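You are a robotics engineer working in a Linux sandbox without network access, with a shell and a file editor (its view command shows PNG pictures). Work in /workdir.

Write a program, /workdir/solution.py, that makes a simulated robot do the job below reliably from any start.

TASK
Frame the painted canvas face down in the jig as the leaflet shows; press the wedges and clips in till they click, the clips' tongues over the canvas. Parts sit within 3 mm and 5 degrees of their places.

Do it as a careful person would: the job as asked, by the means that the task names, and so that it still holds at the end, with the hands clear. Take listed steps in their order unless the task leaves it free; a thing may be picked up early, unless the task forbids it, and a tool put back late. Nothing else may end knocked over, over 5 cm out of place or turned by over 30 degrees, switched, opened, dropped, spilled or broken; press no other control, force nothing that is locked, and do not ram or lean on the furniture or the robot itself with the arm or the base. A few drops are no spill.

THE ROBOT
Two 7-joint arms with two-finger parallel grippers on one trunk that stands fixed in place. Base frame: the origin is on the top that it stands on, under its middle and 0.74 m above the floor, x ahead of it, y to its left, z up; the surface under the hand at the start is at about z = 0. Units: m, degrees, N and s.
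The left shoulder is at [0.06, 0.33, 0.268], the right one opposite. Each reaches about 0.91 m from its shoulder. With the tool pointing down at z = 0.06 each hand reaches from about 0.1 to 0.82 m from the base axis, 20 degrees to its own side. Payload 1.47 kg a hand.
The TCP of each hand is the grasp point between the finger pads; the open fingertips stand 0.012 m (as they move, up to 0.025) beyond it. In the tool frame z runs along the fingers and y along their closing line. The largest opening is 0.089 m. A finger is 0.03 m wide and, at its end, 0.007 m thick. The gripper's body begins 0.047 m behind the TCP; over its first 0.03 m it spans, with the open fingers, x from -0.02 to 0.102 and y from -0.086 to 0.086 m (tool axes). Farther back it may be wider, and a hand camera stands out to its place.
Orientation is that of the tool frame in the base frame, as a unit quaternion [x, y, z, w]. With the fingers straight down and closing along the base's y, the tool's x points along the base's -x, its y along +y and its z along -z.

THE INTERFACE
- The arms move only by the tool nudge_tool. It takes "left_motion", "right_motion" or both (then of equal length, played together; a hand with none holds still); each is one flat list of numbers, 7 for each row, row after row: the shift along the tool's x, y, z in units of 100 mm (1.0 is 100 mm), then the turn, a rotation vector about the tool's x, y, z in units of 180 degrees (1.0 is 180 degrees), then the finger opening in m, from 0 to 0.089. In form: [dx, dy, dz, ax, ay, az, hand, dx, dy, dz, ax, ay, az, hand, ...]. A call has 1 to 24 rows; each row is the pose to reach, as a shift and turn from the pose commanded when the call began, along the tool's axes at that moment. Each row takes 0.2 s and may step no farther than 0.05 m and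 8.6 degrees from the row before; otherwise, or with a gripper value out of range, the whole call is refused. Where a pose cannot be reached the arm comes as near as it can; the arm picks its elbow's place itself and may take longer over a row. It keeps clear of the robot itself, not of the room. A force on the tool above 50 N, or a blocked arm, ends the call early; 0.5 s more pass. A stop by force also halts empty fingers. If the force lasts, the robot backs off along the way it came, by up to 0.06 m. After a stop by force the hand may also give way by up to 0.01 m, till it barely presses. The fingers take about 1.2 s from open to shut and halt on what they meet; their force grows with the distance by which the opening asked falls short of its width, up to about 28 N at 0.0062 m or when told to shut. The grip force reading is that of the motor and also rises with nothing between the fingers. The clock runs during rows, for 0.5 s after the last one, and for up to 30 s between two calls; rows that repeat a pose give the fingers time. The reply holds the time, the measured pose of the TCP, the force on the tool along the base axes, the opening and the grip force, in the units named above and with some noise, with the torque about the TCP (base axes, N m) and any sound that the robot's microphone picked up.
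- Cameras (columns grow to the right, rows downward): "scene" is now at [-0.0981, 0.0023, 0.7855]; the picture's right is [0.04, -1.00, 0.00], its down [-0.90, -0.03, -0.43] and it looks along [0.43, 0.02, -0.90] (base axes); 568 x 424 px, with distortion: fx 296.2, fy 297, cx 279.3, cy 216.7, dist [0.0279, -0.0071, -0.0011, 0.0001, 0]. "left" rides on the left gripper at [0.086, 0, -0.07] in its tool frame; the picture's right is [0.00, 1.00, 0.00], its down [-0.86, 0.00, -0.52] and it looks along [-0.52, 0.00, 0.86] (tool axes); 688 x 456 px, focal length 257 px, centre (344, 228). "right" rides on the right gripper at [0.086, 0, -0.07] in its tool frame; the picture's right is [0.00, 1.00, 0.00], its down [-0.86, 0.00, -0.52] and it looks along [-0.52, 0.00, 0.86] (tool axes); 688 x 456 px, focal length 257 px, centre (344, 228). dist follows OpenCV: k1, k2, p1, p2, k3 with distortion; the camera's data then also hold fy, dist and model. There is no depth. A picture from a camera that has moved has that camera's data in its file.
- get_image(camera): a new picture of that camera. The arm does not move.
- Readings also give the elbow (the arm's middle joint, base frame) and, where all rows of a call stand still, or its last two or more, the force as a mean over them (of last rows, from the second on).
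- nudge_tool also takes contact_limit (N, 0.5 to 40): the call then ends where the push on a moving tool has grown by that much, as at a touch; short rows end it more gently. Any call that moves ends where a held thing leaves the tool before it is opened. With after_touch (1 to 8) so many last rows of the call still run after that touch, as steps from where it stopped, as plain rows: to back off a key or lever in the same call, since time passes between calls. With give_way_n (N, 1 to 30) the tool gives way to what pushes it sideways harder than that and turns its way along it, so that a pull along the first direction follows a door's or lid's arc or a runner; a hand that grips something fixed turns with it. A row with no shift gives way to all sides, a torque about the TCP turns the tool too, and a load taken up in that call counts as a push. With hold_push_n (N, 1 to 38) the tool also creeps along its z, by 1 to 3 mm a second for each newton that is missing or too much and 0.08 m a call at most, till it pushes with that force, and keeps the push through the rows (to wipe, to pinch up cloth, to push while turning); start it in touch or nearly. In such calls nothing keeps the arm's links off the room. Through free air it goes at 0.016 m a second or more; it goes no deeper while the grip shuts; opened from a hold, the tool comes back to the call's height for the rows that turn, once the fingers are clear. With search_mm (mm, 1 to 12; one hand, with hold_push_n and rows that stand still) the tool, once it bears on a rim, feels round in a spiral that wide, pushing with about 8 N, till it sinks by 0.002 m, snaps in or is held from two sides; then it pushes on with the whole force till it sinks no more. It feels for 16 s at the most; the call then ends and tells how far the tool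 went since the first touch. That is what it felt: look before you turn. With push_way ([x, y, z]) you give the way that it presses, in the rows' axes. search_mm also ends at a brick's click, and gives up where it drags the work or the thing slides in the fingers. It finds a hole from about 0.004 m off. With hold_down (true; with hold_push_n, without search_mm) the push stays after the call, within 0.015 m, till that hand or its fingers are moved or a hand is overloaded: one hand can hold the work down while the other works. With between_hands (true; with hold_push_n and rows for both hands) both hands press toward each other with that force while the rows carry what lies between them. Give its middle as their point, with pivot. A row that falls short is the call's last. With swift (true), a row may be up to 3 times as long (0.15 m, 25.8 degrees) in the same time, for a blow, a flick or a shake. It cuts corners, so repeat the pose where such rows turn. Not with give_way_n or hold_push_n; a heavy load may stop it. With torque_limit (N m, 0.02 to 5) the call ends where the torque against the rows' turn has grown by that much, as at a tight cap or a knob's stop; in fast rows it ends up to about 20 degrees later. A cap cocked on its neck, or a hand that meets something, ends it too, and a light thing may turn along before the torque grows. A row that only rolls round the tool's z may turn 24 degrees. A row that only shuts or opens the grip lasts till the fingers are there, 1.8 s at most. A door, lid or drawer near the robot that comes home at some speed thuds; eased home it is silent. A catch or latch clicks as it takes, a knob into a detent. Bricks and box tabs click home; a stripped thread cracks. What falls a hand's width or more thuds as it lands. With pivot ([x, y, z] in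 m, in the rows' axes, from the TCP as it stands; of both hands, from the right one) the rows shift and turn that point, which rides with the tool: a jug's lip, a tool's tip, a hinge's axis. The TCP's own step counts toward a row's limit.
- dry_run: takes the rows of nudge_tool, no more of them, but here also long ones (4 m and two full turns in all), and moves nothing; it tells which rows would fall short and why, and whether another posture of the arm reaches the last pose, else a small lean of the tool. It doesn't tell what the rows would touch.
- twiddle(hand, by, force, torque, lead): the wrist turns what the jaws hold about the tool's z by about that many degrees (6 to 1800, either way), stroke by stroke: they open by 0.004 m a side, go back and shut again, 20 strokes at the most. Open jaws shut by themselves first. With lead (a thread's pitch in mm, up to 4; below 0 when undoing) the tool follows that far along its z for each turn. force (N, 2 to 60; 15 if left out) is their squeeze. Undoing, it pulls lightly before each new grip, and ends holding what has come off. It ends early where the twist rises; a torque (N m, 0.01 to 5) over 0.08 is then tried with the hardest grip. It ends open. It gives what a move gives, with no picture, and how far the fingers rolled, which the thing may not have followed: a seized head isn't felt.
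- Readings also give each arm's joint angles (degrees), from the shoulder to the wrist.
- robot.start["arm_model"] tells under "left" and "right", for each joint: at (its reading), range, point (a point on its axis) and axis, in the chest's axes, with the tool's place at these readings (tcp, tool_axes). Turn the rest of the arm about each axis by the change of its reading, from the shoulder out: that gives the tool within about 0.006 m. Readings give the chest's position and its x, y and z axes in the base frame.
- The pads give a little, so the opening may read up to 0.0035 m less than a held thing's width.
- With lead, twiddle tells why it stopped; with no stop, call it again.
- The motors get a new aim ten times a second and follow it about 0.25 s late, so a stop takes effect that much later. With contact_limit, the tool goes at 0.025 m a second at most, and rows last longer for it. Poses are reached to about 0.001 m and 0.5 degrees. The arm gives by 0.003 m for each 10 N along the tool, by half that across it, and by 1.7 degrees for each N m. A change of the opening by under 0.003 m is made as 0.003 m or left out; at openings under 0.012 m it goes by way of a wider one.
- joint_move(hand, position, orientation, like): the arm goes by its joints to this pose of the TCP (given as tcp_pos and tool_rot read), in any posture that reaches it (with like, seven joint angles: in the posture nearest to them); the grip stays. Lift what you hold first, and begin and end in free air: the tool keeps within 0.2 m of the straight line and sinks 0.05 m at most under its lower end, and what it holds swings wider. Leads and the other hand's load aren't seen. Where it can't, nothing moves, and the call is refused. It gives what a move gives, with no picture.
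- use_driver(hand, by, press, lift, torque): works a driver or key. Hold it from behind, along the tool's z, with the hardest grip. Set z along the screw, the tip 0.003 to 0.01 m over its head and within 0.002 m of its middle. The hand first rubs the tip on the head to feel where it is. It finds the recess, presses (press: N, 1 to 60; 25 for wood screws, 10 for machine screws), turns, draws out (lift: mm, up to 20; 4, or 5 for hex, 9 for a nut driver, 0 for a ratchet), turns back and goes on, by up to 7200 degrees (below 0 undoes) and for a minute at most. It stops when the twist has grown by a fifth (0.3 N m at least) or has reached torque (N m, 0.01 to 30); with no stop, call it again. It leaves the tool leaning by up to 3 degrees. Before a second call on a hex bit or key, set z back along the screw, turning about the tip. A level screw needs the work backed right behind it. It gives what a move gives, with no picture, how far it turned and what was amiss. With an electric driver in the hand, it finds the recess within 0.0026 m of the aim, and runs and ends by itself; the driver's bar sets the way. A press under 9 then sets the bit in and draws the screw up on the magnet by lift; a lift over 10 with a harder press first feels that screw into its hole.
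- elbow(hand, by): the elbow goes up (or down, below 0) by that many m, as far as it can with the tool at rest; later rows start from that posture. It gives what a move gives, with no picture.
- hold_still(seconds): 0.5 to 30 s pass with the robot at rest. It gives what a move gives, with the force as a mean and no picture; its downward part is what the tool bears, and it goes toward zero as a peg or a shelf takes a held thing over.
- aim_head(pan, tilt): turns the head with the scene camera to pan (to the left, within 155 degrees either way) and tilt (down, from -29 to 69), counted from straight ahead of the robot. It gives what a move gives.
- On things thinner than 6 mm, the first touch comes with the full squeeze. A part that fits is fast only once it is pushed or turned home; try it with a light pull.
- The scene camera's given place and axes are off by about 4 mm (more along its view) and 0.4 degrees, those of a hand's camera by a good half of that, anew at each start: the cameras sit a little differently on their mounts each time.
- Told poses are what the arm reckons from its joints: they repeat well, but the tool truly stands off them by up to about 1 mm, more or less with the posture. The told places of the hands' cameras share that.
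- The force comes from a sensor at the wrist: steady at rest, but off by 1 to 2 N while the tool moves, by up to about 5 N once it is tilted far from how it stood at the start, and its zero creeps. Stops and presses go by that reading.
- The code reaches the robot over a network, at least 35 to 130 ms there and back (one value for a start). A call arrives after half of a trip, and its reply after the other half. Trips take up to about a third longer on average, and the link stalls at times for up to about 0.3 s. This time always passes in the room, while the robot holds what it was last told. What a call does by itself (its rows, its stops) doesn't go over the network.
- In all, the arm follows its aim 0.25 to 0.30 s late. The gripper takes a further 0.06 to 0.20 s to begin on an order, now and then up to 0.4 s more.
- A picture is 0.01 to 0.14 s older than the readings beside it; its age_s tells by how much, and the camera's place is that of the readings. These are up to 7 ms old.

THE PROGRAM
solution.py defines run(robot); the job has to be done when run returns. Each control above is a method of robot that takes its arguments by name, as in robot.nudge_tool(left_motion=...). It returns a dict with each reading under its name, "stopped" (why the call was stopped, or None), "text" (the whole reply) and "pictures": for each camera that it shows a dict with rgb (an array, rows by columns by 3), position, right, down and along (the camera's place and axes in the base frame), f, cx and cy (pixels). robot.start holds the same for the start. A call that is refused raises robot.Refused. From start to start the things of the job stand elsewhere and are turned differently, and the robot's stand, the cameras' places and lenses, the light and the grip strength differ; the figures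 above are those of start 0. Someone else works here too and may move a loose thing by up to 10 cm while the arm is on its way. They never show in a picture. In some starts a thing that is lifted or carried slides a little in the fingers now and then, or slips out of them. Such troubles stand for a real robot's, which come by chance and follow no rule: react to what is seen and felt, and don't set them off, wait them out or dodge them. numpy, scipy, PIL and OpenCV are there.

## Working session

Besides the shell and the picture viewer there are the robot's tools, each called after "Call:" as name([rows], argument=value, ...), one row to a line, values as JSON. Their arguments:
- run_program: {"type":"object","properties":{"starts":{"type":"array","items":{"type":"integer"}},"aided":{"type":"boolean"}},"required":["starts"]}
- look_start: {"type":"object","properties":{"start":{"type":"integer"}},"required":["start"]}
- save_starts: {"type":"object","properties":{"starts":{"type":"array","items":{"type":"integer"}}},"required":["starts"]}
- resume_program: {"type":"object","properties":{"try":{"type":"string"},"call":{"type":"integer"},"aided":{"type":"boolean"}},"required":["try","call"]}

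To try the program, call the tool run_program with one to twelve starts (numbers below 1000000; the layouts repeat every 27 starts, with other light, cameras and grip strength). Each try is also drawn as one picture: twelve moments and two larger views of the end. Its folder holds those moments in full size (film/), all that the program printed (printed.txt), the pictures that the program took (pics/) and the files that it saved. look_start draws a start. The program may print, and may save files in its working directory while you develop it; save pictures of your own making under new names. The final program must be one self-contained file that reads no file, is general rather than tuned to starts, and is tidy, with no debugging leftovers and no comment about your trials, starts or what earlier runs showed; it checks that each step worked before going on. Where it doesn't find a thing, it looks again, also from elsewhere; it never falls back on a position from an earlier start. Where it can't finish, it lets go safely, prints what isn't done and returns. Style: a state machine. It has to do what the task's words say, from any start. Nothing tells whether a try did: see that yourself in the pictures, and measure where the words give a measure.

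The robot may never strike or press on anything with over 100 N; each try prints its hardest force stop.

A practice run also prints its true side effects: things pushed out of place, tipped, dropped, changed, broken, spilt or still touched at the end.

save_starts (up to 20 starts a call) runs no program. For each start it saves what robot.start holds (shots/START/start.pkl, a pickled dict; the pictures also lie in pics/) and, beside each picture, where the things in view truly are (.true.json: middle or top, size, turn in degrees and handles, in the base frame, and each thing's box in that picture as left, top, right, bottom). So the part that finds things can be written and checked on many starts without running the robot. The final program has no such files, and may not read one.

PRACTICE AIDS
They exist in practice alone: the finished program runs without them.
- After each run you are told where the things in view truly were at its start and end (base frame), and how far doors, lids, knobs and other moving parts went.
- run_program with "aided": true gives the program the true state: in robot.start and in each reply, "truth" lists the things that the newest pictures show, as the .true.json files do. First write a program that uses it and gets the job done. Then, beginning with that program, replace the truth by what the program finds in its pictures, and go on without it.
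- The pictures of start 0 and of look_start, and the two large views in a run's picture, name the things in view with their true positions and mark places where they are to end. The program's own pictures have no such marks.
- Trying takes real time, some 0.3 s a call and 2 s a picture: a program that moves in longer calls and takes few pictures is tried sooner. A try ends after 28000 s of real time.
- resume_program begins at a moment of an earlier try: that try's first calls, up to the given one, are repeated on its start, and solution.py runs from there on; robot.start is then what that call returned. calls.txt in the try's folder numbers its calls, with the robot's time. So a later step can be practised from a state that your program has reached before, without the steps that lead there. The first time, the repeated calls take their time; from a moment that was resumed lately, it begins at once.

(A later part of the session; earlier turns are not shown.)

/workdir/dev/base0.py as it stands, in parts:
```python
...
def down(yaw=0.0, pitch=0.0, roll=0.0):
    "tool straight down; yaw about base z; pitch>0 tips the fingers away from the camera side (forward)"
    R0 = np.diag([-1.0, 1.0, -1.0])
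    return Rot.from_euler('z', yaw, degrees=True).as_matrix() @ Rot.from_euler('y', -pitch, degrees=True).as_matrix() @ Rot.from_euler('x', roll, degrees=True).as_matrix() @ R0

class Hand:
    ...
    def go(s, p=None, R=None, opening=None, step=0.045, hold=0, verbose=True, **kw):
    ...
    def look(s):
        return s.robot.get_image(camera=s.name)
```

View /workdir/pics/m1.png

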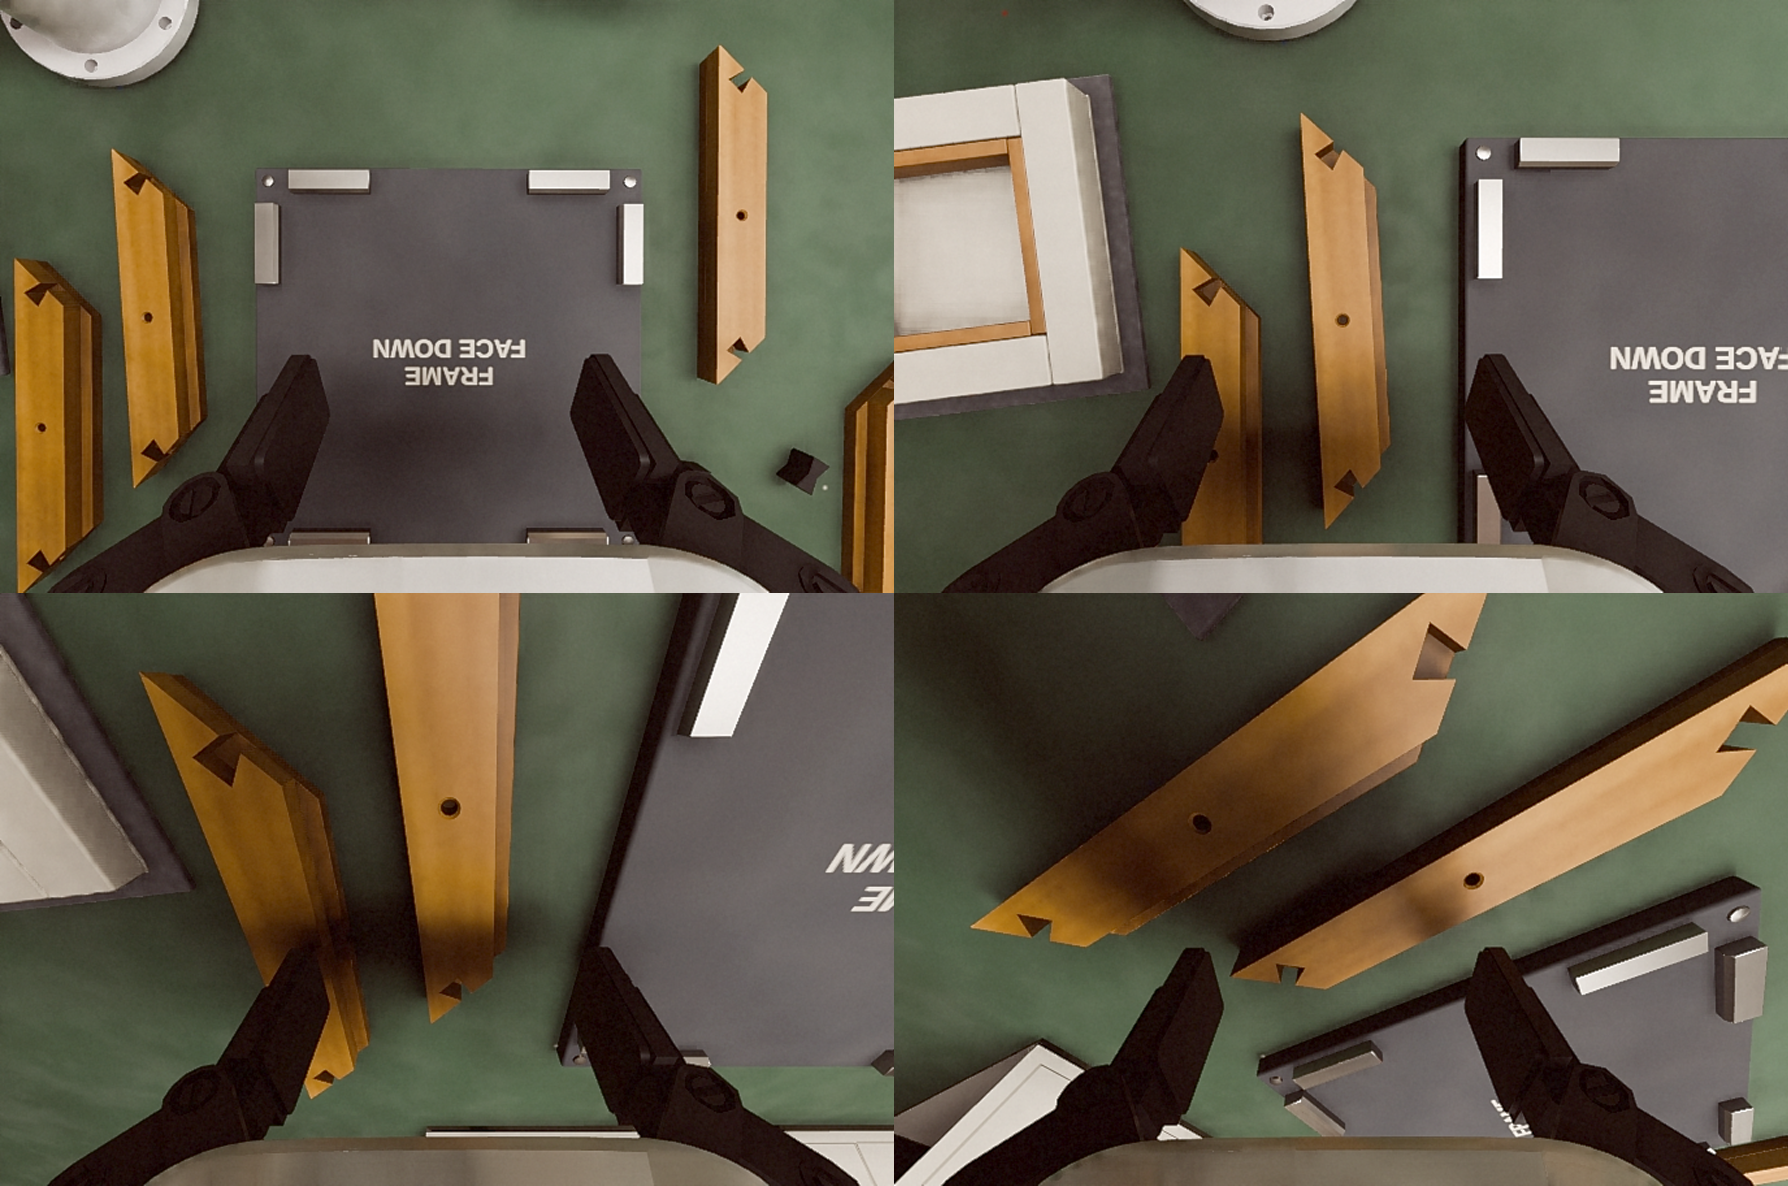

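View /workdir/pics/m2.png

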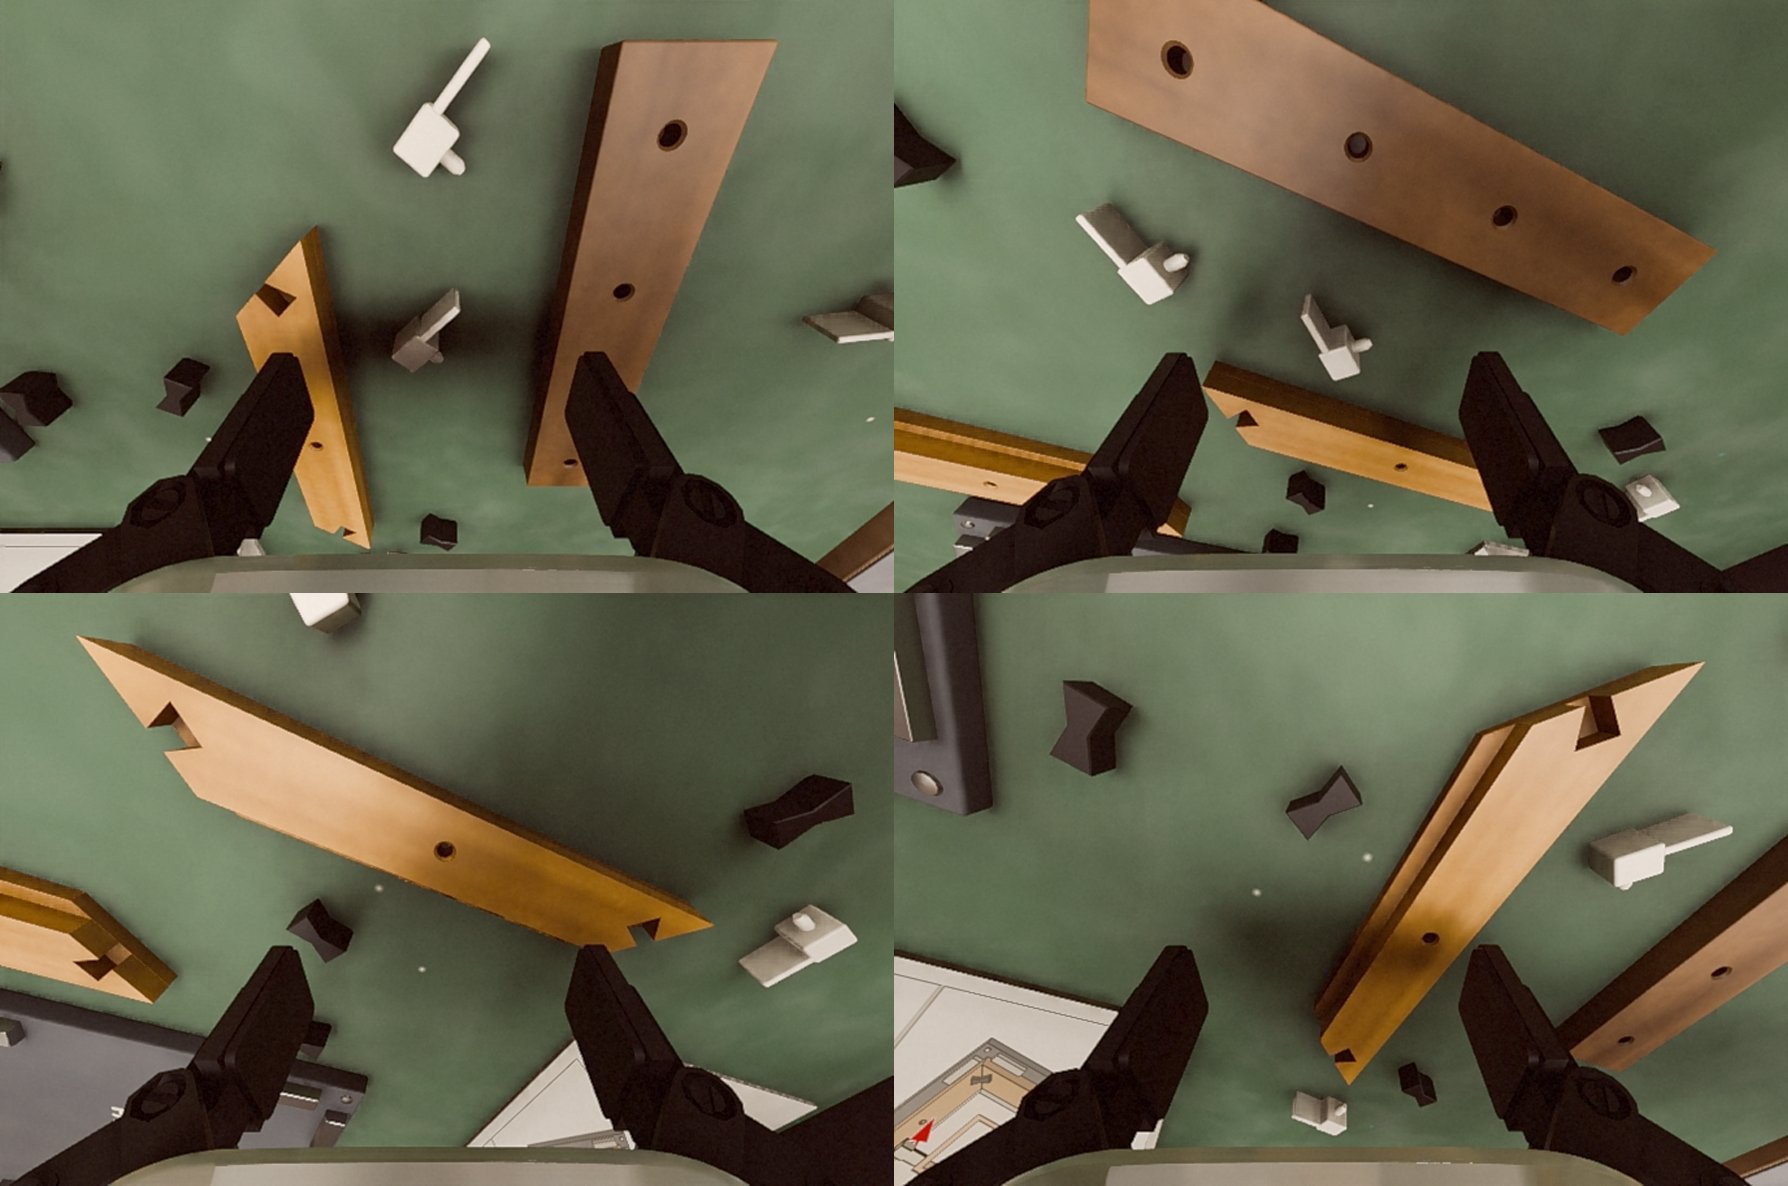

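```bash
cd /workdir && cat > dev/kin0.py <<'EOF'
def rodrigues(axis, ang):
    K = np.array([[0, -axis[2], axis[1]], [axis[2], 0, -axis[0]], [-axis[1], axis[0], 0]])
    return np.eye(3) + np.sin(ang)[:, None, None] * K + (1 - np.cos(ang))[:, None, None] * (K @ K)

class Chain:
    def __init__(s, start, name):
        m = start['arm_model'][name]; c = np.array(start['chest position'])
        s.at = np.radians(m['at']); s.lim = np.radians(m['range'])
        s.pt = np.array(m['point']) + c; s.ax = np.array(m['axis']); s.ax /= np.linalg.norm(s.ax, axis=1)[:, None]
        s.tcp = np.array(m['tcp']) + c; s.R0 = Rot.from_matrix(np.array(m['tool_axes']).T).as_matrix()
        s.sg = np.sign(s.ax[0, 2])
    def fk(s, q):
        q = np.atleast_2d(q); n = len(q)
        R = np.tile(np.eye(3), (n, 1, 1)); t = np.zeros((n, 3)); P = []; A = []
        for i in range(7):
            P.append(R @ s.pt[i] + t); A.append(R @ s.ax[i])
            R = R @ rodrigues(s.ax[i], q[:, i] - s.at[i]); t = P[-1] - R @ s.pt[i]
        return R @ s.tcp + t, R @ s.R0, np.stack(P, 1), np.stack(A, 1)
    def ik(s, p, R, q, free=(0, 1, 3, 4, 5, 6), it=60):
        q = np.atleast_2d(q).copy(); free = list(free)
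        for _ in range(it):
            pp, RR, P, A = s.fk(q)
            e = np.concatenate([p - pp, 0.3 * Rot.from_matrix(R @ RR.transpose(0, 2, 1)).as_rotvec()], 1)
            J = np.concatenate([np.cross(A, pp[:, None] - P), 0.3 * A], 2).transpose(0, 2, 1)[:, :, free]
            d = (J.transpose(0, 2, 1) @ np.linalg.solve(J @ J.transpose(0, 2, 1) + 1e-5 * np.eye(6), e[..., None]))[..., 0]
            q[:, free] += d / np.maximum(1, np.abs(d).max(1) / 0.3)[:, None]
        return q, np.linalg.norm(e, axis=1)
    def canon(s, p, R):
        az = np.arctan2(p[1] - s.pt[0, 1], p[0] - s.pt[0, 0]); yaw = np.arctan2(-R[0, 1], R[1, 1])
        q7 = (az - yaw) % (2 * np.pi) - np.pi
        q, e = s.ik(np.array(p), R, np.array([s.sg * az, 0, 0, 2.2, 0, 0.9, s.sg * q7]))
        return np.degrees(q[0]), e[0]
EOF
cat dev/base0.py dev/kin0.py > /tmp/t.py; cat >> /tmp/t.py <<'EOF'
s=pickle.load(open('/workdir/shots/1/start.pkl','rb'))
np.set_printoptions(precision=4,suppress=True,linewidth=150)
for n in ('left','right'):
    c=Chain(s,n); print(c.fk(np.zeros(7))[2], c.fk(np.zeros(7))[3], c.fk(np.zeros(7))[:2])
c=Chain(s,'right')
for q in ([41.3, -26.5, -0.2, 146.4, -27.6, 41.8, -121.2],[36.3, -100.3, -76.2, 179.5, -76.2, 100.5, -151.7],[49.7, 17.2, -8.1, 124.5, -44.4, 23.3, -98.7]): print(c.fk(np.radians(q))[0])
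for r in (0.15,0.2,0.22,0.25,0.3,0.5,0.7,0.72): print(r,c.canon([0.06+r,-0.33,0.02],down(180)))
EOF
python3 /tmp/t.py
```

```text
[[[ 0.06    0.33    0.268 ]
  [ 0.06    0.33    0.268 ]
  [ 0.0601  0.33    0.561 ]
  [ 0.1125  0.33    0.561 ]
  [ 0.0351  0.33    0.9036]
  [ 0.0351  0.33    0.9036]
  [-0.0409  0.33    1.0006]]] [[[ 0.      0.     -1.    ]
  [-0.      1.      0.    ]
  [ 0.      0.     -1.    ]
  [ 0.0001  1.      0.0001]
  [-0.      0.     -1.    ]
  [ 0.0001  1.      0.0001]
  [ 0.0001  0.0001 -1.    ]]] (array([[-0.041 ,  0.33  ,  1.1503]]), array([[[-1.    , -0.0002, -0.0001],
        [ 0.0002, -1.    , -0.0001],
        [-0.0001, -0.0001,  1.    ]]]))
[[[ 0.06   -0.33    0.268 ]
  [ 0.06   -0.33    0.268 ]
  [ 0.06   -0.3301  0.5611]
  [ 0.1125 -0.33    0.5611]
  [ 0.035  -0.33    0.9036]
  [ 0.035  -0.33    0.9036]
  [-0.0409 -0.3301  1.0006]]] [[[ 0.      0.      1.    ]
  [ 0.0001  1.      0.    ]
  [-0.0001  0.      1.    ]
  [ 0.0001  1.      0.    ]
  [-0.0001 -0.0001  1.    ]
  [ 0.0002  1.      0.0001]
  [-0.0001 -0.0001  1.    ]]] (array([[-0.041 , -0.3301,  1.1504]]), array([[[-1.    , -0.0004, -0.0001],
        [ 0.0004, -1.    , -0.0001],
        [-0.0001, -0.0001,  1.    ]]]))
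[[ 0.3999 -0.0997  0.2502]]
[[ 0.2317 -0.3645  0.061 ]]
[[0.4897 0.0206 0.1003]]
0.15 (array([  0.0312, -50.7807,   0.    , 193.8316,   0.0049,  36.9533,   0.0322]), np.float64(1.5811302033782593e-16))
0.2 (array([  0.0276, -24.7864,   0.    , 182.9845,   0.0077,  21.8062,   0.0243]), np.float64(2.6148910396796094e-16))
0.22 (array([  0.0265, -19.0637,   0.    , 179.0456,   0.0089,  20.0223,   0.0217]), np.float64(1.735303739321657e-16))
0.25 (array([  0.0251, -12.2198,   0.    , 173.2395,   0.0105,  18.9846,   0.0184]), np.float64(1.7882450872692736e-16))
0.3 (array([  0.0232,  -3.1966,   0.    , 163.5994,   0.0122,  19.6015,   0.0143]), np.float64(1.7963363297107242e-16))
0.5 (array([  0.0183,  25.0717,   0.    , 121.7657,   0.0136,  33.1669,   0.0076]), np.float64(2.5628007145695434e-16))
0.7 (array([ 0.0147, 62.614 ,  0.    , 54.8672,  0.0132, 62.523 ,  0.0072]), np.float64(2.178652063935536e-16))
0.72 (array([ 0.0139, 72.2886,  0.    , 37.0435,  0.0132, 70.6722,  0.0078]), np.float64(2.6496282098628987e-16))
```

```bash
cd /workdir && cat > dev/expl.py <<'EOF'
LOG=[]
def snap(h, tag):
    r = h.look(); pic = r['pictures'][h.name]
    LOG.append(dict(tag=tag, hand=h.name, pic=pic, last={k: v for k, v in h.last.items() if k not in ('pictures',)}, cmd=(h.p.copy(), h.R.copy()), keys=list(r.keys())))
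    pickle.dump(LOG, open('log.pkl', 'wb'))
CAM = np.array([0.086, 0, -0.07])
def goto(h, p, yaw, pitch=0, **kw):
    y0 = getattr(h, 'yaw', 0.0); p0 = h.p.copy(); pt0 = getattr(h, 'pitch', 0.0); p = np.array(p, float)
    n = max(1, int(np.ceil(abs(yaw - y0) / 120)))
    for i in range(1, n + 1):
        r = h.go(p0 + (p - p0) * i / n, down(y0 + (yaw - y0) * i / n, pt0 + (pitch - pt0) * i / n), hold=1, **kw)
    h.yaw, h.pitch = yaw, pitch
    return r
def view(h, tag, target, yaw, pitch, back, z):
    "camera stands `back` behind the target (along the heading), TCP at height z"
    R = down(yaw, pitch); c = R @ CAM; hd = np.array([np.cos(np.radians(yaw)), np.sin(np.radians(yaw))])
    p = np.r_[np.array(target) - back * hd - c[:2], z]
    goto(h, p, yaw, pitch); snap(h, tag)
EOF
cat dev/base0.py dev/expl.py > solution.py; cat >> solution.py <<'EOF'

def run(robot):
    L, R = Hand(robot, 'left'), Hand(robot, 'right')
    J = (0.32, -0.10)
    goto(L, [0.40, 0.36, 0.25], 30)
    goto(R, [0.32, -0.10, 0.2], 0)
    for yaw in (0, -90, -180, -270):
        goto(R, [0.32, -0.10, 0.16], yaw); snap(R, 'jigyaw')
    for yaw in (-270, -180, -90, 0):
        goto(R, [0.32, -0.10, 0.07], yaw); snap(R, 'jigyaw')
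    view(R, 'jigtop', J, 0, -31, -0.03, 0.12)
    view(R, 'jigtop', J, -90, -31, -0.03, 0.12)
    view(R, 'jigside', (0.43, -0.04), -90, 15, 0.05, 0.06)
    view(R, 'jigside', (0.43, -0.04), -180, 0, 0.04, 0.05)
    view(R, 'mold', (0.37, -0.283), -180, 0, 0.02, 0.045)
    view(R, 'mold', (0.37, -0.283), -135, 0, 0.06, 0.045)
    view(R, 'mold', (0.37, -0.283), -90, 0, 0.06, 0.045)
    view(R, 'mold', (0.37, -0.283), -90, 0, 0.0, 0.045)
    view(R, 'mold', (0.276, -0.286), -90, 0, 0.0, 0.045)
    view(R, 'mold', (0.276, -0.286), -90, 0, 0.05, 0.075)
    view(R, 'mold', (0.32, -0.286), -270, 0, 0.05, 0.075)
    goto(R, [0.33, -0.40, 0.12], -180)
    view(R, 'canvas', (0.24, -0.494), -180, 0, 0.13, 0.06)
    view(R, 'canvas', (0.24, -0.494), -180, -20, 0.03, 0.09)
    view(R, 'canvas', (0.28, -0.52), -270, 0, 0.08, 0.08)
    view(R, 'canvas', (0.28, -0.52), -120, 0, 0.08, 0.08)
    goto(R, [0.42, -0.52, 0.08], -180)
    for o in (0.089, 0.07, 0.05, 0.036, 0.024, 0.016, 0.012, 0.0):
        R.go([0.42, -0.52, 0.08], opening=o, hold=4); snap(R, 'fingers')
        R.go([0.42, -0.52, 0.03])
        r = R.go([0.42, -0.52, 0.0], contact_limit=3, step=0.002); print(r['text'][:300])
        print('TOUCH', o, r['right_tcp_pos'], r['right_grip_width'], r['right_ft_force'])
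        r = robot.hold_still(seconds=0.5); print('REST', r['right_tcp_pos'], r['right_ft_force'])
        R.go([0.42, -0.52, 0.08])
    R.go([0.42, -0.52, 0.2], opening=0.089)
    goto(L, [0.32, 0.0, 0.2], 0)
    for yaw in (0, 90, 180, 270):
        goto(L, [0.32, -0.10, 0.16], yaw); snap(L, 'jigyaw')
    for yaw in (270, 180, 90, 0):
        goto(L, [0.32, -0.10, 0.07], yaw); snap(L, 'jigyaw')
    for yaw, pitch, back in ((0, 0, 0.0), (45, 10, 0.05), (120, 10, 0.05), (180, 0, 0.0), (200, 10, 0.06), (280, 10, 0.03)):
        view(L, 'wedge', (0.378, 0.133), yaw, pitch, back, 0.04)
    goto(L, [0.40, 0.40, 0.08], 280)
    for yaw, pitch, back in ((290, 10, 0.05), (240, 10, 0.05), (180, 0, 0.0), (150, 10, 0.08), (90, 0, 0.0), (60, 10, 0.05)):
        view(L, 'clip', (0.336, 0.426), yaw, pitch, back, 0.04)
    view(L, 'block', (0.375, 0.32), 90, 0, 0.0, 0.04)
    view(L, 'block', (0.375, 0.32), 90, 0, 0.06, 0.08)
    goto(L, [0.45, 0.45, 0.08], 180)
    for o in (0.089, 0.05, 0.036, 0.016, 0.0):
        L.go(opening=o, hold=4); snap(L, 'fingers')
    rows = [0, 0, -1, 0, 0, 0, 0.05, 1, 0, -1, 0, 0, 0.5, 0.05, 3, 0, 0, 0, 0, 1.2, 0.05]
    r = robot.dry_run(left_motion=rows); print(r)
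    r = robot.joint_move(hand='left', position=[0.4, 0.4, 0.25], orientation=[0, 1, 0, 0], like=[-11, -20, 0, 120, 0, 80, 168]); print(r['text'])
EOF
```

```text
(no output)
```

Call:
run_program(starts=[1])

```text
start 1: the program ran to its end; ended at 209 s after 160 calls; force stops 0; side effects: none; picture: runs/005_start1/film.png
truly, at the start (base frame, m): frame molding middle [0.212, 0.088, 0.009], turned 0.0 degrees; frame molding middle [0.409, 0.188, 0.009], turned 179.0 degrees; frame molding middle [0.276, -0.286, 0.009], turned 3.0 degrees; frame molding middle [0.346, -0.353, 0.009], turned 0.0 degrees; painted canvas middle [0.24, -0.494, 0.013], turned -83.0 degrees; corner wedge middle [0.192, 0.263, 0.008], turned 98.0 degrees; canvas clip middle [0.336, 0.426, 0.008], turned 147.0 degrees; corner wedge middle [0.378, 0.133, 0.008], turned -77.0 degrees; canvas clip middle [0.347, 0.252, 0.008], turned 7.0 degrees; corner wedge middle [0.385, 0.06, 0.008], turned -54.0 degrees; canvas clip middle [0.562, 0.207, 0.008], turned 125.0 degrees; corner wedge middle [0.514, 0.249, 0.008], turned 14.0 degrees; canvas clip middle [0.268, 0.259, 0.008], turned 9.0 degrees; clip block middle [0.35, 0.32, 0.007], turned -90.0 degrees; framing leaflet middle [0.618, -0.095, 0.133], turned -90.0 degrees
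truly, at the end (base frame, m): frame molding middle [0.212, 0.088, 0.009], turned 0.0 degrees; frame molding middle [0.409, 0.188, 0.009], turned 179.0 degrees; frame molding middle [0.276, -0.286, 0.009], turned 3.0 degrees; frame molding middle [0.346, -0.353, 0.009], turned 0.0 degrees; painted canvas middle [0.24, -0.494, 0.013], turned -83.0 degrees; corner wedge middle [0.192, 0.263, 0.008], turned 98.0 degrees; canvas clip middle [0.336, 0.426, 0.008], turned 147.0 degrees; corner wedge middle [0.378, 0.133, 0.008], turned -77.0 degrees; canvas clip middle [0.347, 0.252, 0.008], turned 7.0 degrees; corner wedge middle [0.385, 0.06, 0.008], turned -54.0 degrees; canvas clip middle [0.562, 0.207, 0.008], turned 125.0 degrees; corner wedge middle [0.514, 0.249, 0.008], turned 14.0 degrees; canvas clip middle [0.268, 0.259, 0.008], turned 9.0 degrees; clip block middle [0.35, 0.32, 0.007], turned -90.0 degrees; felt pad middle [0.24, -0.494, 0.002], turned -83.0 degrees
56.0, -49.5, -86.9, 156.9, -81.0, 54.4, -85.9] stop None None []
left t 189.1 cmd [0.375 0.406 0.04 ] pos [0.3749, 0.4055, 0.04] F [-0.1, 0.0, 0.0] w 0.0888 0.2 q [68.1, -48.2, -89.2, 152.8, -67.0, 54.1, -56.5] stop None None []
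left t 190.6 cmd [0.375 0.346 0.08 ] pos [0.3741, 0.3453, 0.0797] F [0.1, 0.3, 0.0] w 0.0888 0.0 q [69.8, -48.7, -76.6, 154.4, -58.8, 58.8, -49.9] stop None None []
left t 193.9 cmd [0.45 0.45 0.08] pos [0.4505, 0.4497, 0.0793] F [-0.2, 0.1, -0.3] w 0.0888 0.1 q [79.8, -29.6, -96.9, 138.0, -41.8, 46.8, 13.6] stop None None []
left t 195.6 cmd [0.45 0.45 0.08] pos [0.4503, 0.4497, 0.0793] F [-0.1, 0.1, -0.2] w 0.0888 0.0 q [79.7, -29.6, -96.8, 138.0, -41.9, 46.8, 13.5] stop None None []
left t 198.0 cmd [0.45 0.45 0.08] pos [0.4503, 0.4497, 0.0792] F [-0.2, -0.1, -0.3] w 0.0501 0.0 q [79.7, -29.6, -96.9, 138.0, -41.9, 46.8, 13.5] stop None None []
left t 200.3 cmd [0.45 0.45 0.08] pos [0.4503, 0.4497, 0.0792] F [-0.1, 0.0, -0.2] w 0.0361 0.0 q [79.7, -29.6, -96.9, 138.0, -41.9, 46.8, 13.5] stop None None []
left t 202.5 cmd [0.45 0.45 0.08] pos [0.4503, 0.4496, 0.0791] F [-0.2, 0.1, -0.3] w 0.016 0.2 q [79.8, -29.6, -96.9, 138.0, -41.9, 46.8, 13.5] stop None None []
left t 204.8 cmd [0.45 0.45 0.08] pos [0.4503, 0.4496, 0.0791] F [-0.1, 0.0, -0.3] w 0.0 22.3 q [79.8, -29.6, -96.9, 138.0, -41.9, 46.8, 13.6] stop None None []
{'stopped': None, 'text': 'left hand would fall short: row 3 (row 3: joint 7 at its end (1 is at the shoulder); short by 0.039 m and 22.0 degrees; another posture of the arm reaches the last pose)', 'left hand would fall short': 'row 3 (row 3: joint 7 at its end (1 is at the shoulder); short by 0.039 m and 22.0 degrees; another posture of the arm reaches the last pose)', 'pictures': {}}
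t: 209.0
left_tcp_pos: [0.3999, 0.3994, 0.2501]
left_tool_rot: [-0.002, 1.0, 0.003, -0.001]
left_ft_force: [0.0, 0.1, 0.0]
left_ft_torque: [0.0, 0.02, -0.02]
left_grip_width: 0.0
left_gripper_force: 22.2
left_joint angles: [-27.9, -25.7, 14.3, 137.1, 6.3, 68.0, 162.9]
left_elbow: [-0.0049, 0.2807, 0.5541]
right_tcp_pos: [0.42, -0.5199, 0.2]
right_tool_rot: [1.0, 0.002, 0.001, 0.002]
right_ft_force: [0.2, 0.3, -0.6]
right_ft_torque: [-0.04, 0.02, -0.01]
right_grip_width: 0.0888
right_gripper_force: 0.0
right_joint angles: [47.3, -30.1, -67.5, 131.1, -31.0, 64.8, -3.0]
right_elbow: [0.0079, -0.458, 0.5321]
chest position: [-0.0, 0.0, 0.268]
chest axes: [[1.0, 0.0, 0.0], [0.0, 1.0, 0.0], [0.0, 0.0, 1.0]]
head pan, tilt: [-9.4, 63.8]
```

```bash
cd /workdir/runs/005_start1 && ls; grep -E "TOUCH|REST" printed.txt; grep -B1 -A3 -m2 -E "^t: " printed.txt | cut -c1-400; grep "^left t" printed.txt | cut -c1-170 | awk 'NR%3==0'
```

```text
calls.txt
film
film.png
log.pkl
pics
printed.txt
solution.py
TOUCH 0.089 [0.4204, -0.5199, 0.0117] 0.0888 [-0.2, 0.2, 0.3]
REST [0.4204, -0.5199, 0.0117] [0.0, 0.1, 0.2]
TOUCH 0.07 [0.4198, -0.5202, 0.0182] 0.07 [-0.1, 0.0, 0.7]
REST [0.4198, -0.5202, 0.0183] [0.0, -0.1, 0.5]
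TOUCH 0.05 [0.42, -0.5199, 0.0224] 0.0501 [0.0, 0.0, 0.5]
REST [0.42, -0.5199, 0.0225] [0.3, -0.1, 0.4]
TOUCH 0.036 [0.4197, -0.52, 0.0241] 0.0361 [-0.3, 0.4, 0.1]
REST [0.4197, -0.52, 0.0241] [0.0, 0.3, 0.0]
TOUCH 0.024 [0.4204, -0.5201, 0.0247] 0.0241 [0.2, -0.1, 0.2]
REST [0.4203, -0.5199, 0.0247] [0.2, -0.1, 0.2]
TOUCH 0.016 [0.4199, -0.5197, 0.0247] 0.016 [0.1, 0.4, 0.1]
REST [0.4198, -0.5198, 0.0247] [0.2, 0.6, 0.1]
TOUCH 0.012 [0.4206, -0.5199, 0.0248] 0.012 [-0.2, 0.6, -0.2]
REST [0.4205, -0.5199, 0.0248] [-0.1, 0.5, -0.3]
TOUCH 0.0 [0.4198, -0.5204, 0.0239] 0.0 [0.0, 0.5, 0.2]
REST [0.4197, -0.5202, 0.0239] [0.0, 0.5, 0.0]
right t 77.7 cmd [ 0.42 -0.52  0.  ] pos [0.4204, -0.5199, 0.0117] F [-0.2, 0.2, 0.3] w 0.0888 0.2 q [82.7, -36.4, -114.5, 137.6, -56.0, 40.5, 11.6] stop stopped in row 11 (right hand): the force on the tool changed by as much as was asked; the commanded pose now lies on the row's line, as far along as the tool got None []
t: 77.7
left_tcp_pos: [0.3999, 0.3599, 0.2501]
left_tool_rot: [-0.257, 0.966, -0.001, -0.001]
left_ft_force: [0.1, -0.1, 0.1]
--
right t 85.5 cmd [ 0.42 -0.52 -0.  ] pos [0.4198, -0.5202, 0.0182] F [-0.1, 0.0, 0.7] w 0.07 0.4 q [81.9, -34.8, -113.4, 138.1, -53.9, 40.3, 10.1] stop stopped in row 8 (right hand): the force on the tool changed by as much as was asked; the commanded pose now lies on the row's line, as far along as the tool got None []
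t: 85.5
left_tcp_pos: [0.3999, 0.3599, 0.2501]
left_tool_rot: [-0.257, 0.966, -0.001, -0.001]
left_ft_force: [0.1, -0.2, -0.1]
left t 135.6 cmd [ 0.32 -0.1   0.16] pos [0.318, -0.1005, 0.1615] F [-0.3, 0.4, 0.2] w 0.0888 0.0 q [83.1, 11.1, -25.4, 115.9, 6.3, 54.1, -125.7] stop None None []
left t 145.4 cmd [ 0.32 -0.1   0.16] pos [0.3184, -0.1002, 0.1616] F [0.0, 0.0, -0.1] w 0.0888 0.0 q [118.5, 21.5, -64.8, 115.2, 23.3, 57.3, 132.1] stop None None []
left t 153.4 cmd [ 0.32 -0.1   0.07] pos [0.318, -0.0999, 0.0716] F [-0.3, 0.7, -0.3] w 0.0888 0.0 q [80.3, 20.1, -22.0, 120.6, 11.6, 41.0, -39.4] stop None None []
left t 161.4 cmd [0.4111 0.1661 0.04  ] pos [0.4097, 0.1653, 0.0403] F [-0.1, -0.2, -0.2] w 0.0888 0.0 q [59.1, 6.0, -30.9, 148.5, -15.1, 24.3, -93.3] stop None None []
left t 168.8 cmd [0.3434 0.1204 0.04  ] pos [0.3426, 0.1197, 0.0407] F [-0.3, 0.2, 0.2] w 0.0888 0.0 q [67.0, 4.5, -33.2, 147.4, 18.5, 36.2, 37.8] stop None None []
left t 175.8 cmd [0.352 0.382 0.04 ] pos [0.3511, 0.381, 0.0406] F [-0.3, 0.8, -0.7] w 0.0888 0.0 q [43.7, -18.9, -66.5, 164.6, -17.8, 24.6, 104.5] stop None None []
left t 182.7 cmd [0.3214 0.4344 0.04  ] pos [0.3216, 0.4337, 0.0405] F [-0.2, -0.5, 0.2] w 0.0888 0.1 q [57.8, -33.8, -81.5, 156.8, -55.0, 53.1, -6.4] stop None None []
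left t 189.1 cmd [0.375 0.406 0.04 ] pos [0.3749, 0.4055, 0.04] F [-0.1, 0.0, 0.0] w 0.0888 0.2 q [68.1, -48.2, -89.2, 152.8, -67.0, 54.1, -56.5] stop None None []
left t 195.6 cmd [0.45 0.45 0.08] pos [0.4503, 0.4497, 0.0793] F [-0.1, 0.1, -0.2] w 0.0888 0.0 q [79.7, -29.6, -96.8, 138.0, -41.9, 46.8, 13.5] stop None None []
left t 202.5 cmd [0.45 0.45 0.08] pos [0.4503, 0.4496, 0.0791] F [-0.2, 0.1, -0.3] w 0.016 0.2 q [79.8, -29.6, -96.9, 138.0, -41.9, 46.8, 13.5] stop None None []
```

```bash
cd /workdir && cat > dev/vw.py <<'EOF'
import pickle, cv2, numpy as np
def bgr(pic, g=0.7):
    return (255*(pic['rgb'][:,:,::-1]/255.)**g).astype(np.uint8)
def sheet(ims, cols, path):
    H=max(i.shape[0] for i in ims);W=max(i.shape[1] for i in ims)
    ims=[cv2.copyMakeBorder(i,0,H-i.shape[0],0,W-i.shape[1],0) for i in ims]
    while len(ims)%cols: ims.append(np.zeros_like(ims[0]))
    cv2.imwrite(path,np.vstack([np.hstack(ims[i:i+cols]) for i in range(0,len(ims),cols)]))
def proj(pic,P):
    d=np.asarray(P)-pic['position']; z=d@pic['along']
    return np.stack([pic['cx']+pic['f']*(d@pic['right'])/z, pic['cy']+pic['f']*(d@pic['down'])/z],-1)
def crop(im,uv,r,s):
    im=cv2.copyMakeBorder(im,r,r,r,r,0); u,v=int(round(uv[0])),int(round(uv[1]))
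    u=min(max(u,0),im.shape[1]-2*r);v=min(max(v,0),im.shape[0]-2*r)
    return cv2.resize(im[v:v+2*r,u:u+2*r],None,fx=s,fy=s,interpolation=cv2.INTER_CUBIC)
EOF
cd dev && python3 -c "
from vw import *
L=pickle.load(open('../runs/005_start1/log.pkl','rb'))
print([(i,l['tag']) for i,l in enumerate(L)]); print(L[0]['keys'])
ims=[crop(bgr(l['pic']),proj(l['pic'],[0.336,0.426,0.008]),70,3) for l in L if l['tag']=='clip']
ims+=[crop(bgr(l['pic'],0.5),proj(l['pic'],[0.378,0.133,0.008]),52,4) for l in L if l['tag']=='wedge']
sheet(ims,4,'../pics/m1.png')
sheet([bgr(l['pic'],0.55) for l in L if l['tag']=='fingers'][::2][:6],2,'../pics/m2.png')
"
```

```text
[(0, 'jigyaw'), (1, 'jigyaw'), (2, 'jigyaw'), (3, 'jigyaw'), (4, 'jigyaw'), (5, 'jigyaw'), (6, 'jigyaw'), (7, 'jigyaw'), (8, 'jigtop'), (9, 'jigtop'), (10, 'jigside'), (11, 'jigside'), (12, 'mold'), (13, 'mold'), (14, 'mold'), (15, 'mold'), (16, 'mold'), (17, 'mold'), (18, 'mold'), (19, 'canvas'), (20, 'canvas'), (21, 'canvas'), (22, 'canvas'), (23, 'fingers'), (24, 'fingers'), (25, 'fingers'), (26, 'fingers'), (27, 'fingers'), (28, 'fingers'), (29, 'fingers'), (30, 'fingers'), (31, 'jigyaw'), (32, 'jigyaw'), (33, 'jigyaw'), (34, 'jigyaw'), (35, 'jigyaw'), (36, 'jigyaw'), (37, 'jigyaw'), (38, 'jigyaw'), (39, 'wedge'), (40, 'wedge'), (41, 'wedge'), (42, 'wedge'), (43, 'wedge'), (44, 'wedge'), (45, 'clip'), (46, 'clip'), (47, 'clip'), (48, 'clip'), (49, 'clip'), (50, 'clip'), (51, 'block'), (52, 'block'), (53, 'fingers'), (54, 'fingers'), (55, 'fingers'), (56, 'fingers'), (57, 'fingers')]
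['stopped', 'text', 'taken', 'pictures']
```

View /workdir/pics/m1.png

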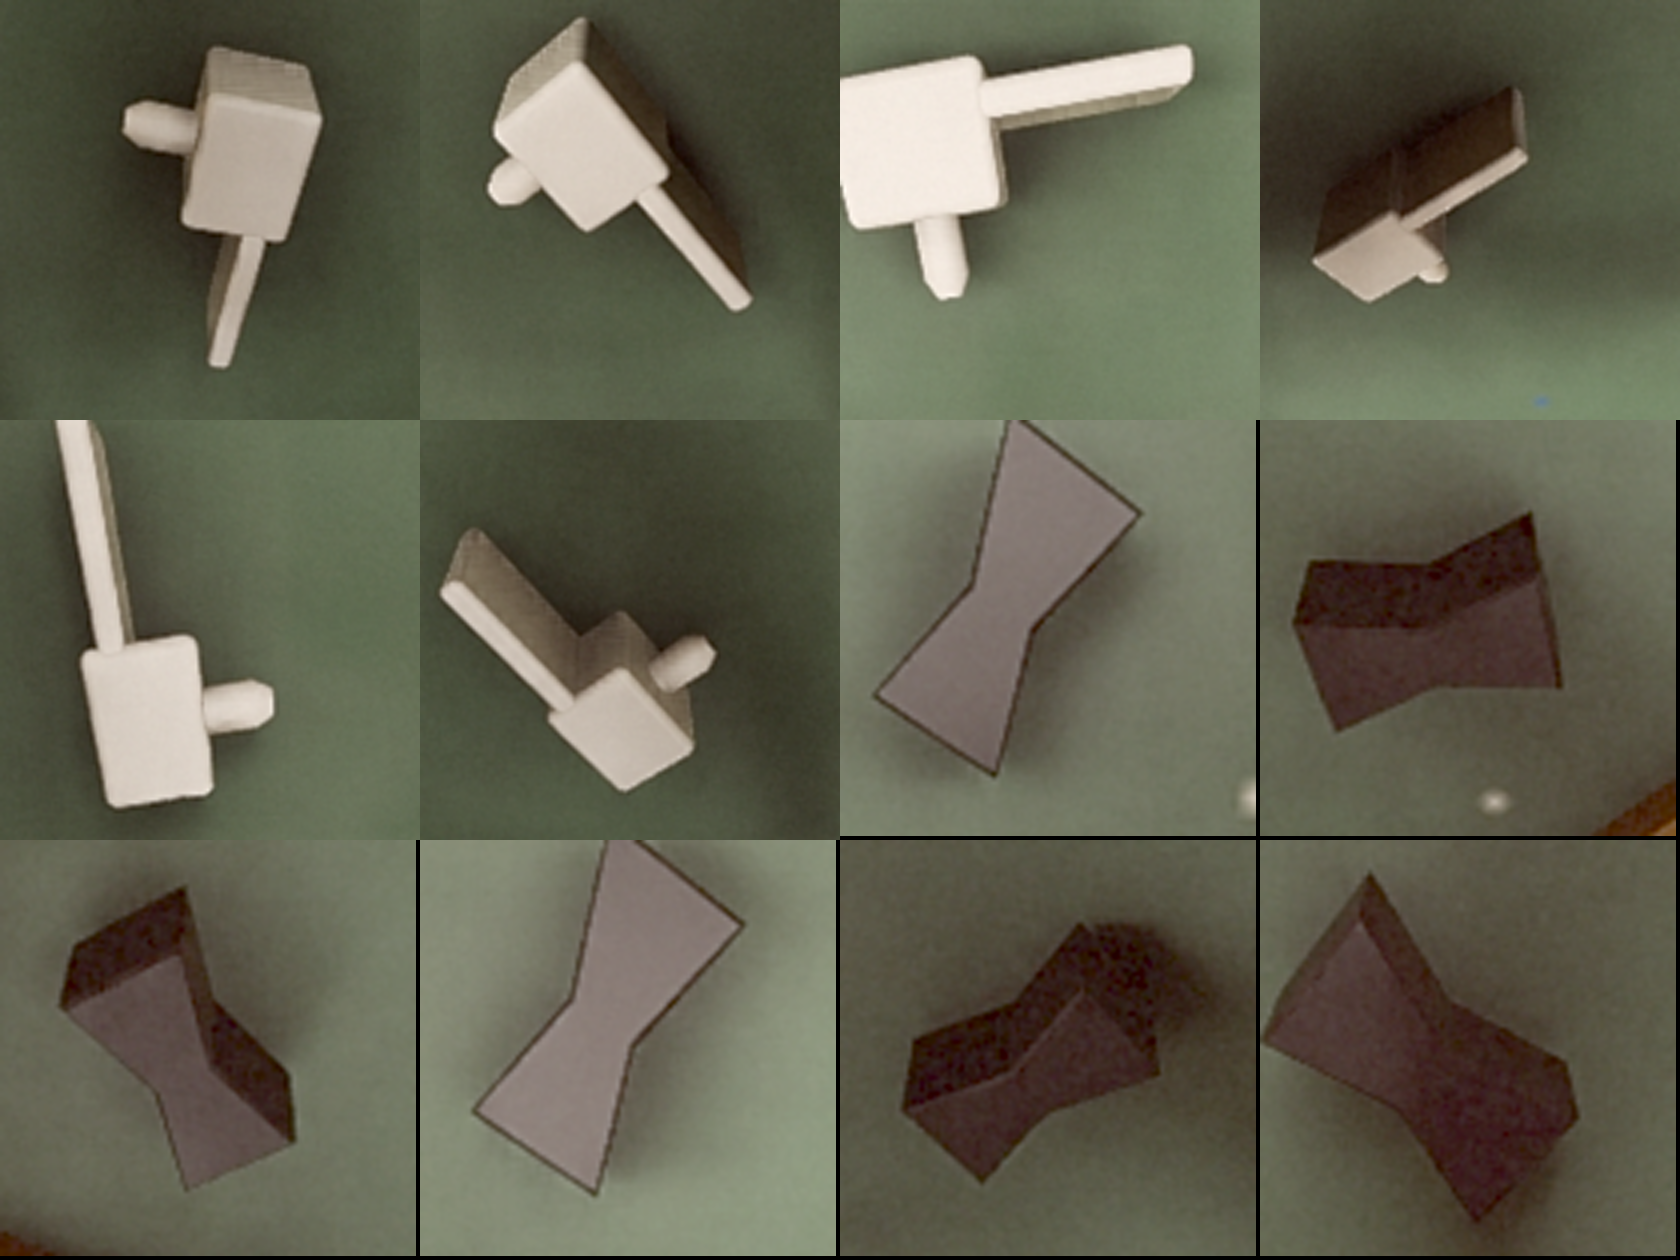

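View /workdir/pics/m2.png

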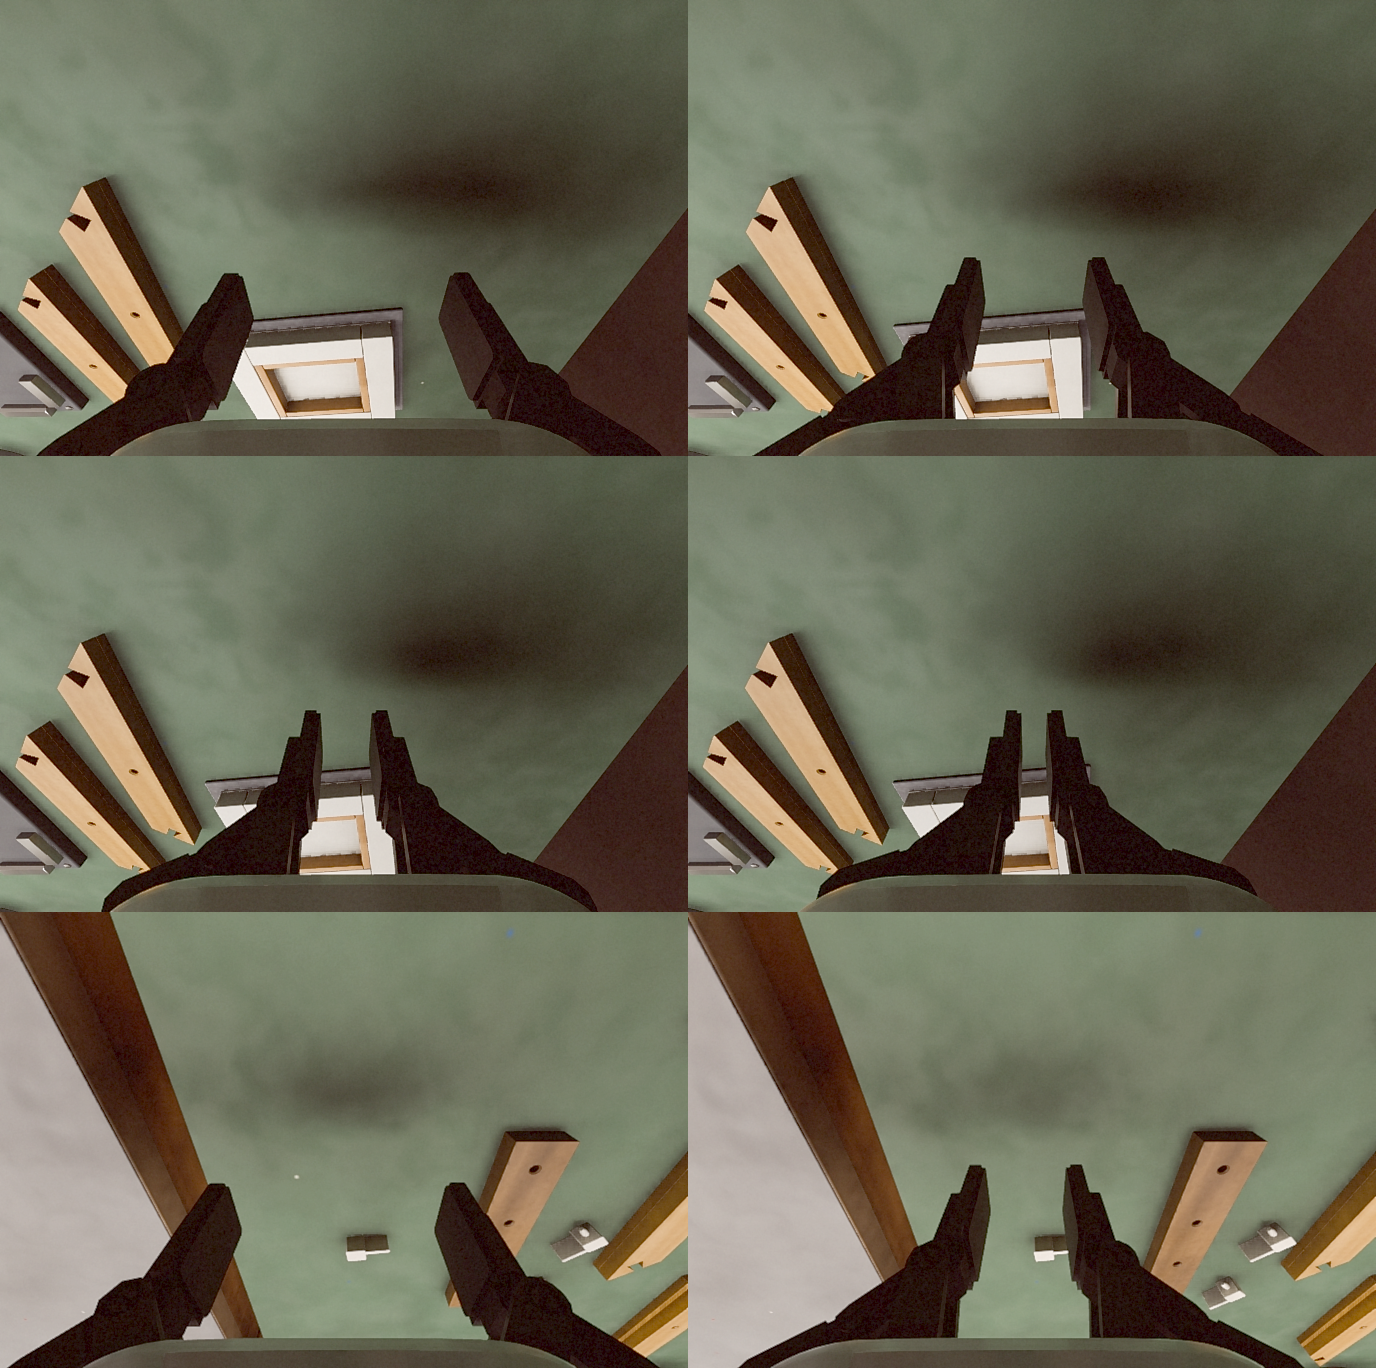

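```bash
cd /workdir/dev && python3 -c "
from vw import *
L=pickle.load(open('../runs/005_start1/log.pkl','rb'))
sheet([bgr(L[i]['pic'],0.6)[:420] for i in (10,11,13,14,19,21)],2,'../pics/m1.png')
ims=[crop(bgr(L[i]['pic'],0.55),proj(L[i]['pic'],p),50,4) for i,p in ((12,(0.357,-0.281,0.017)),(13,(0.357,-0.281,0.017)),(14,(0.357,-0.281,0.017)),(15,(0.357,-0.281,0.017)),(16,(0.276,-0.289,0.017)),(17,(0.276,-0.289,0.017)),(51,(0.375,0.32,0.014)),(52,(0.375,0.32,0.014)))]
sheet(ims,4,'../pics/m2.png')
"
```

```text
(no output)
```

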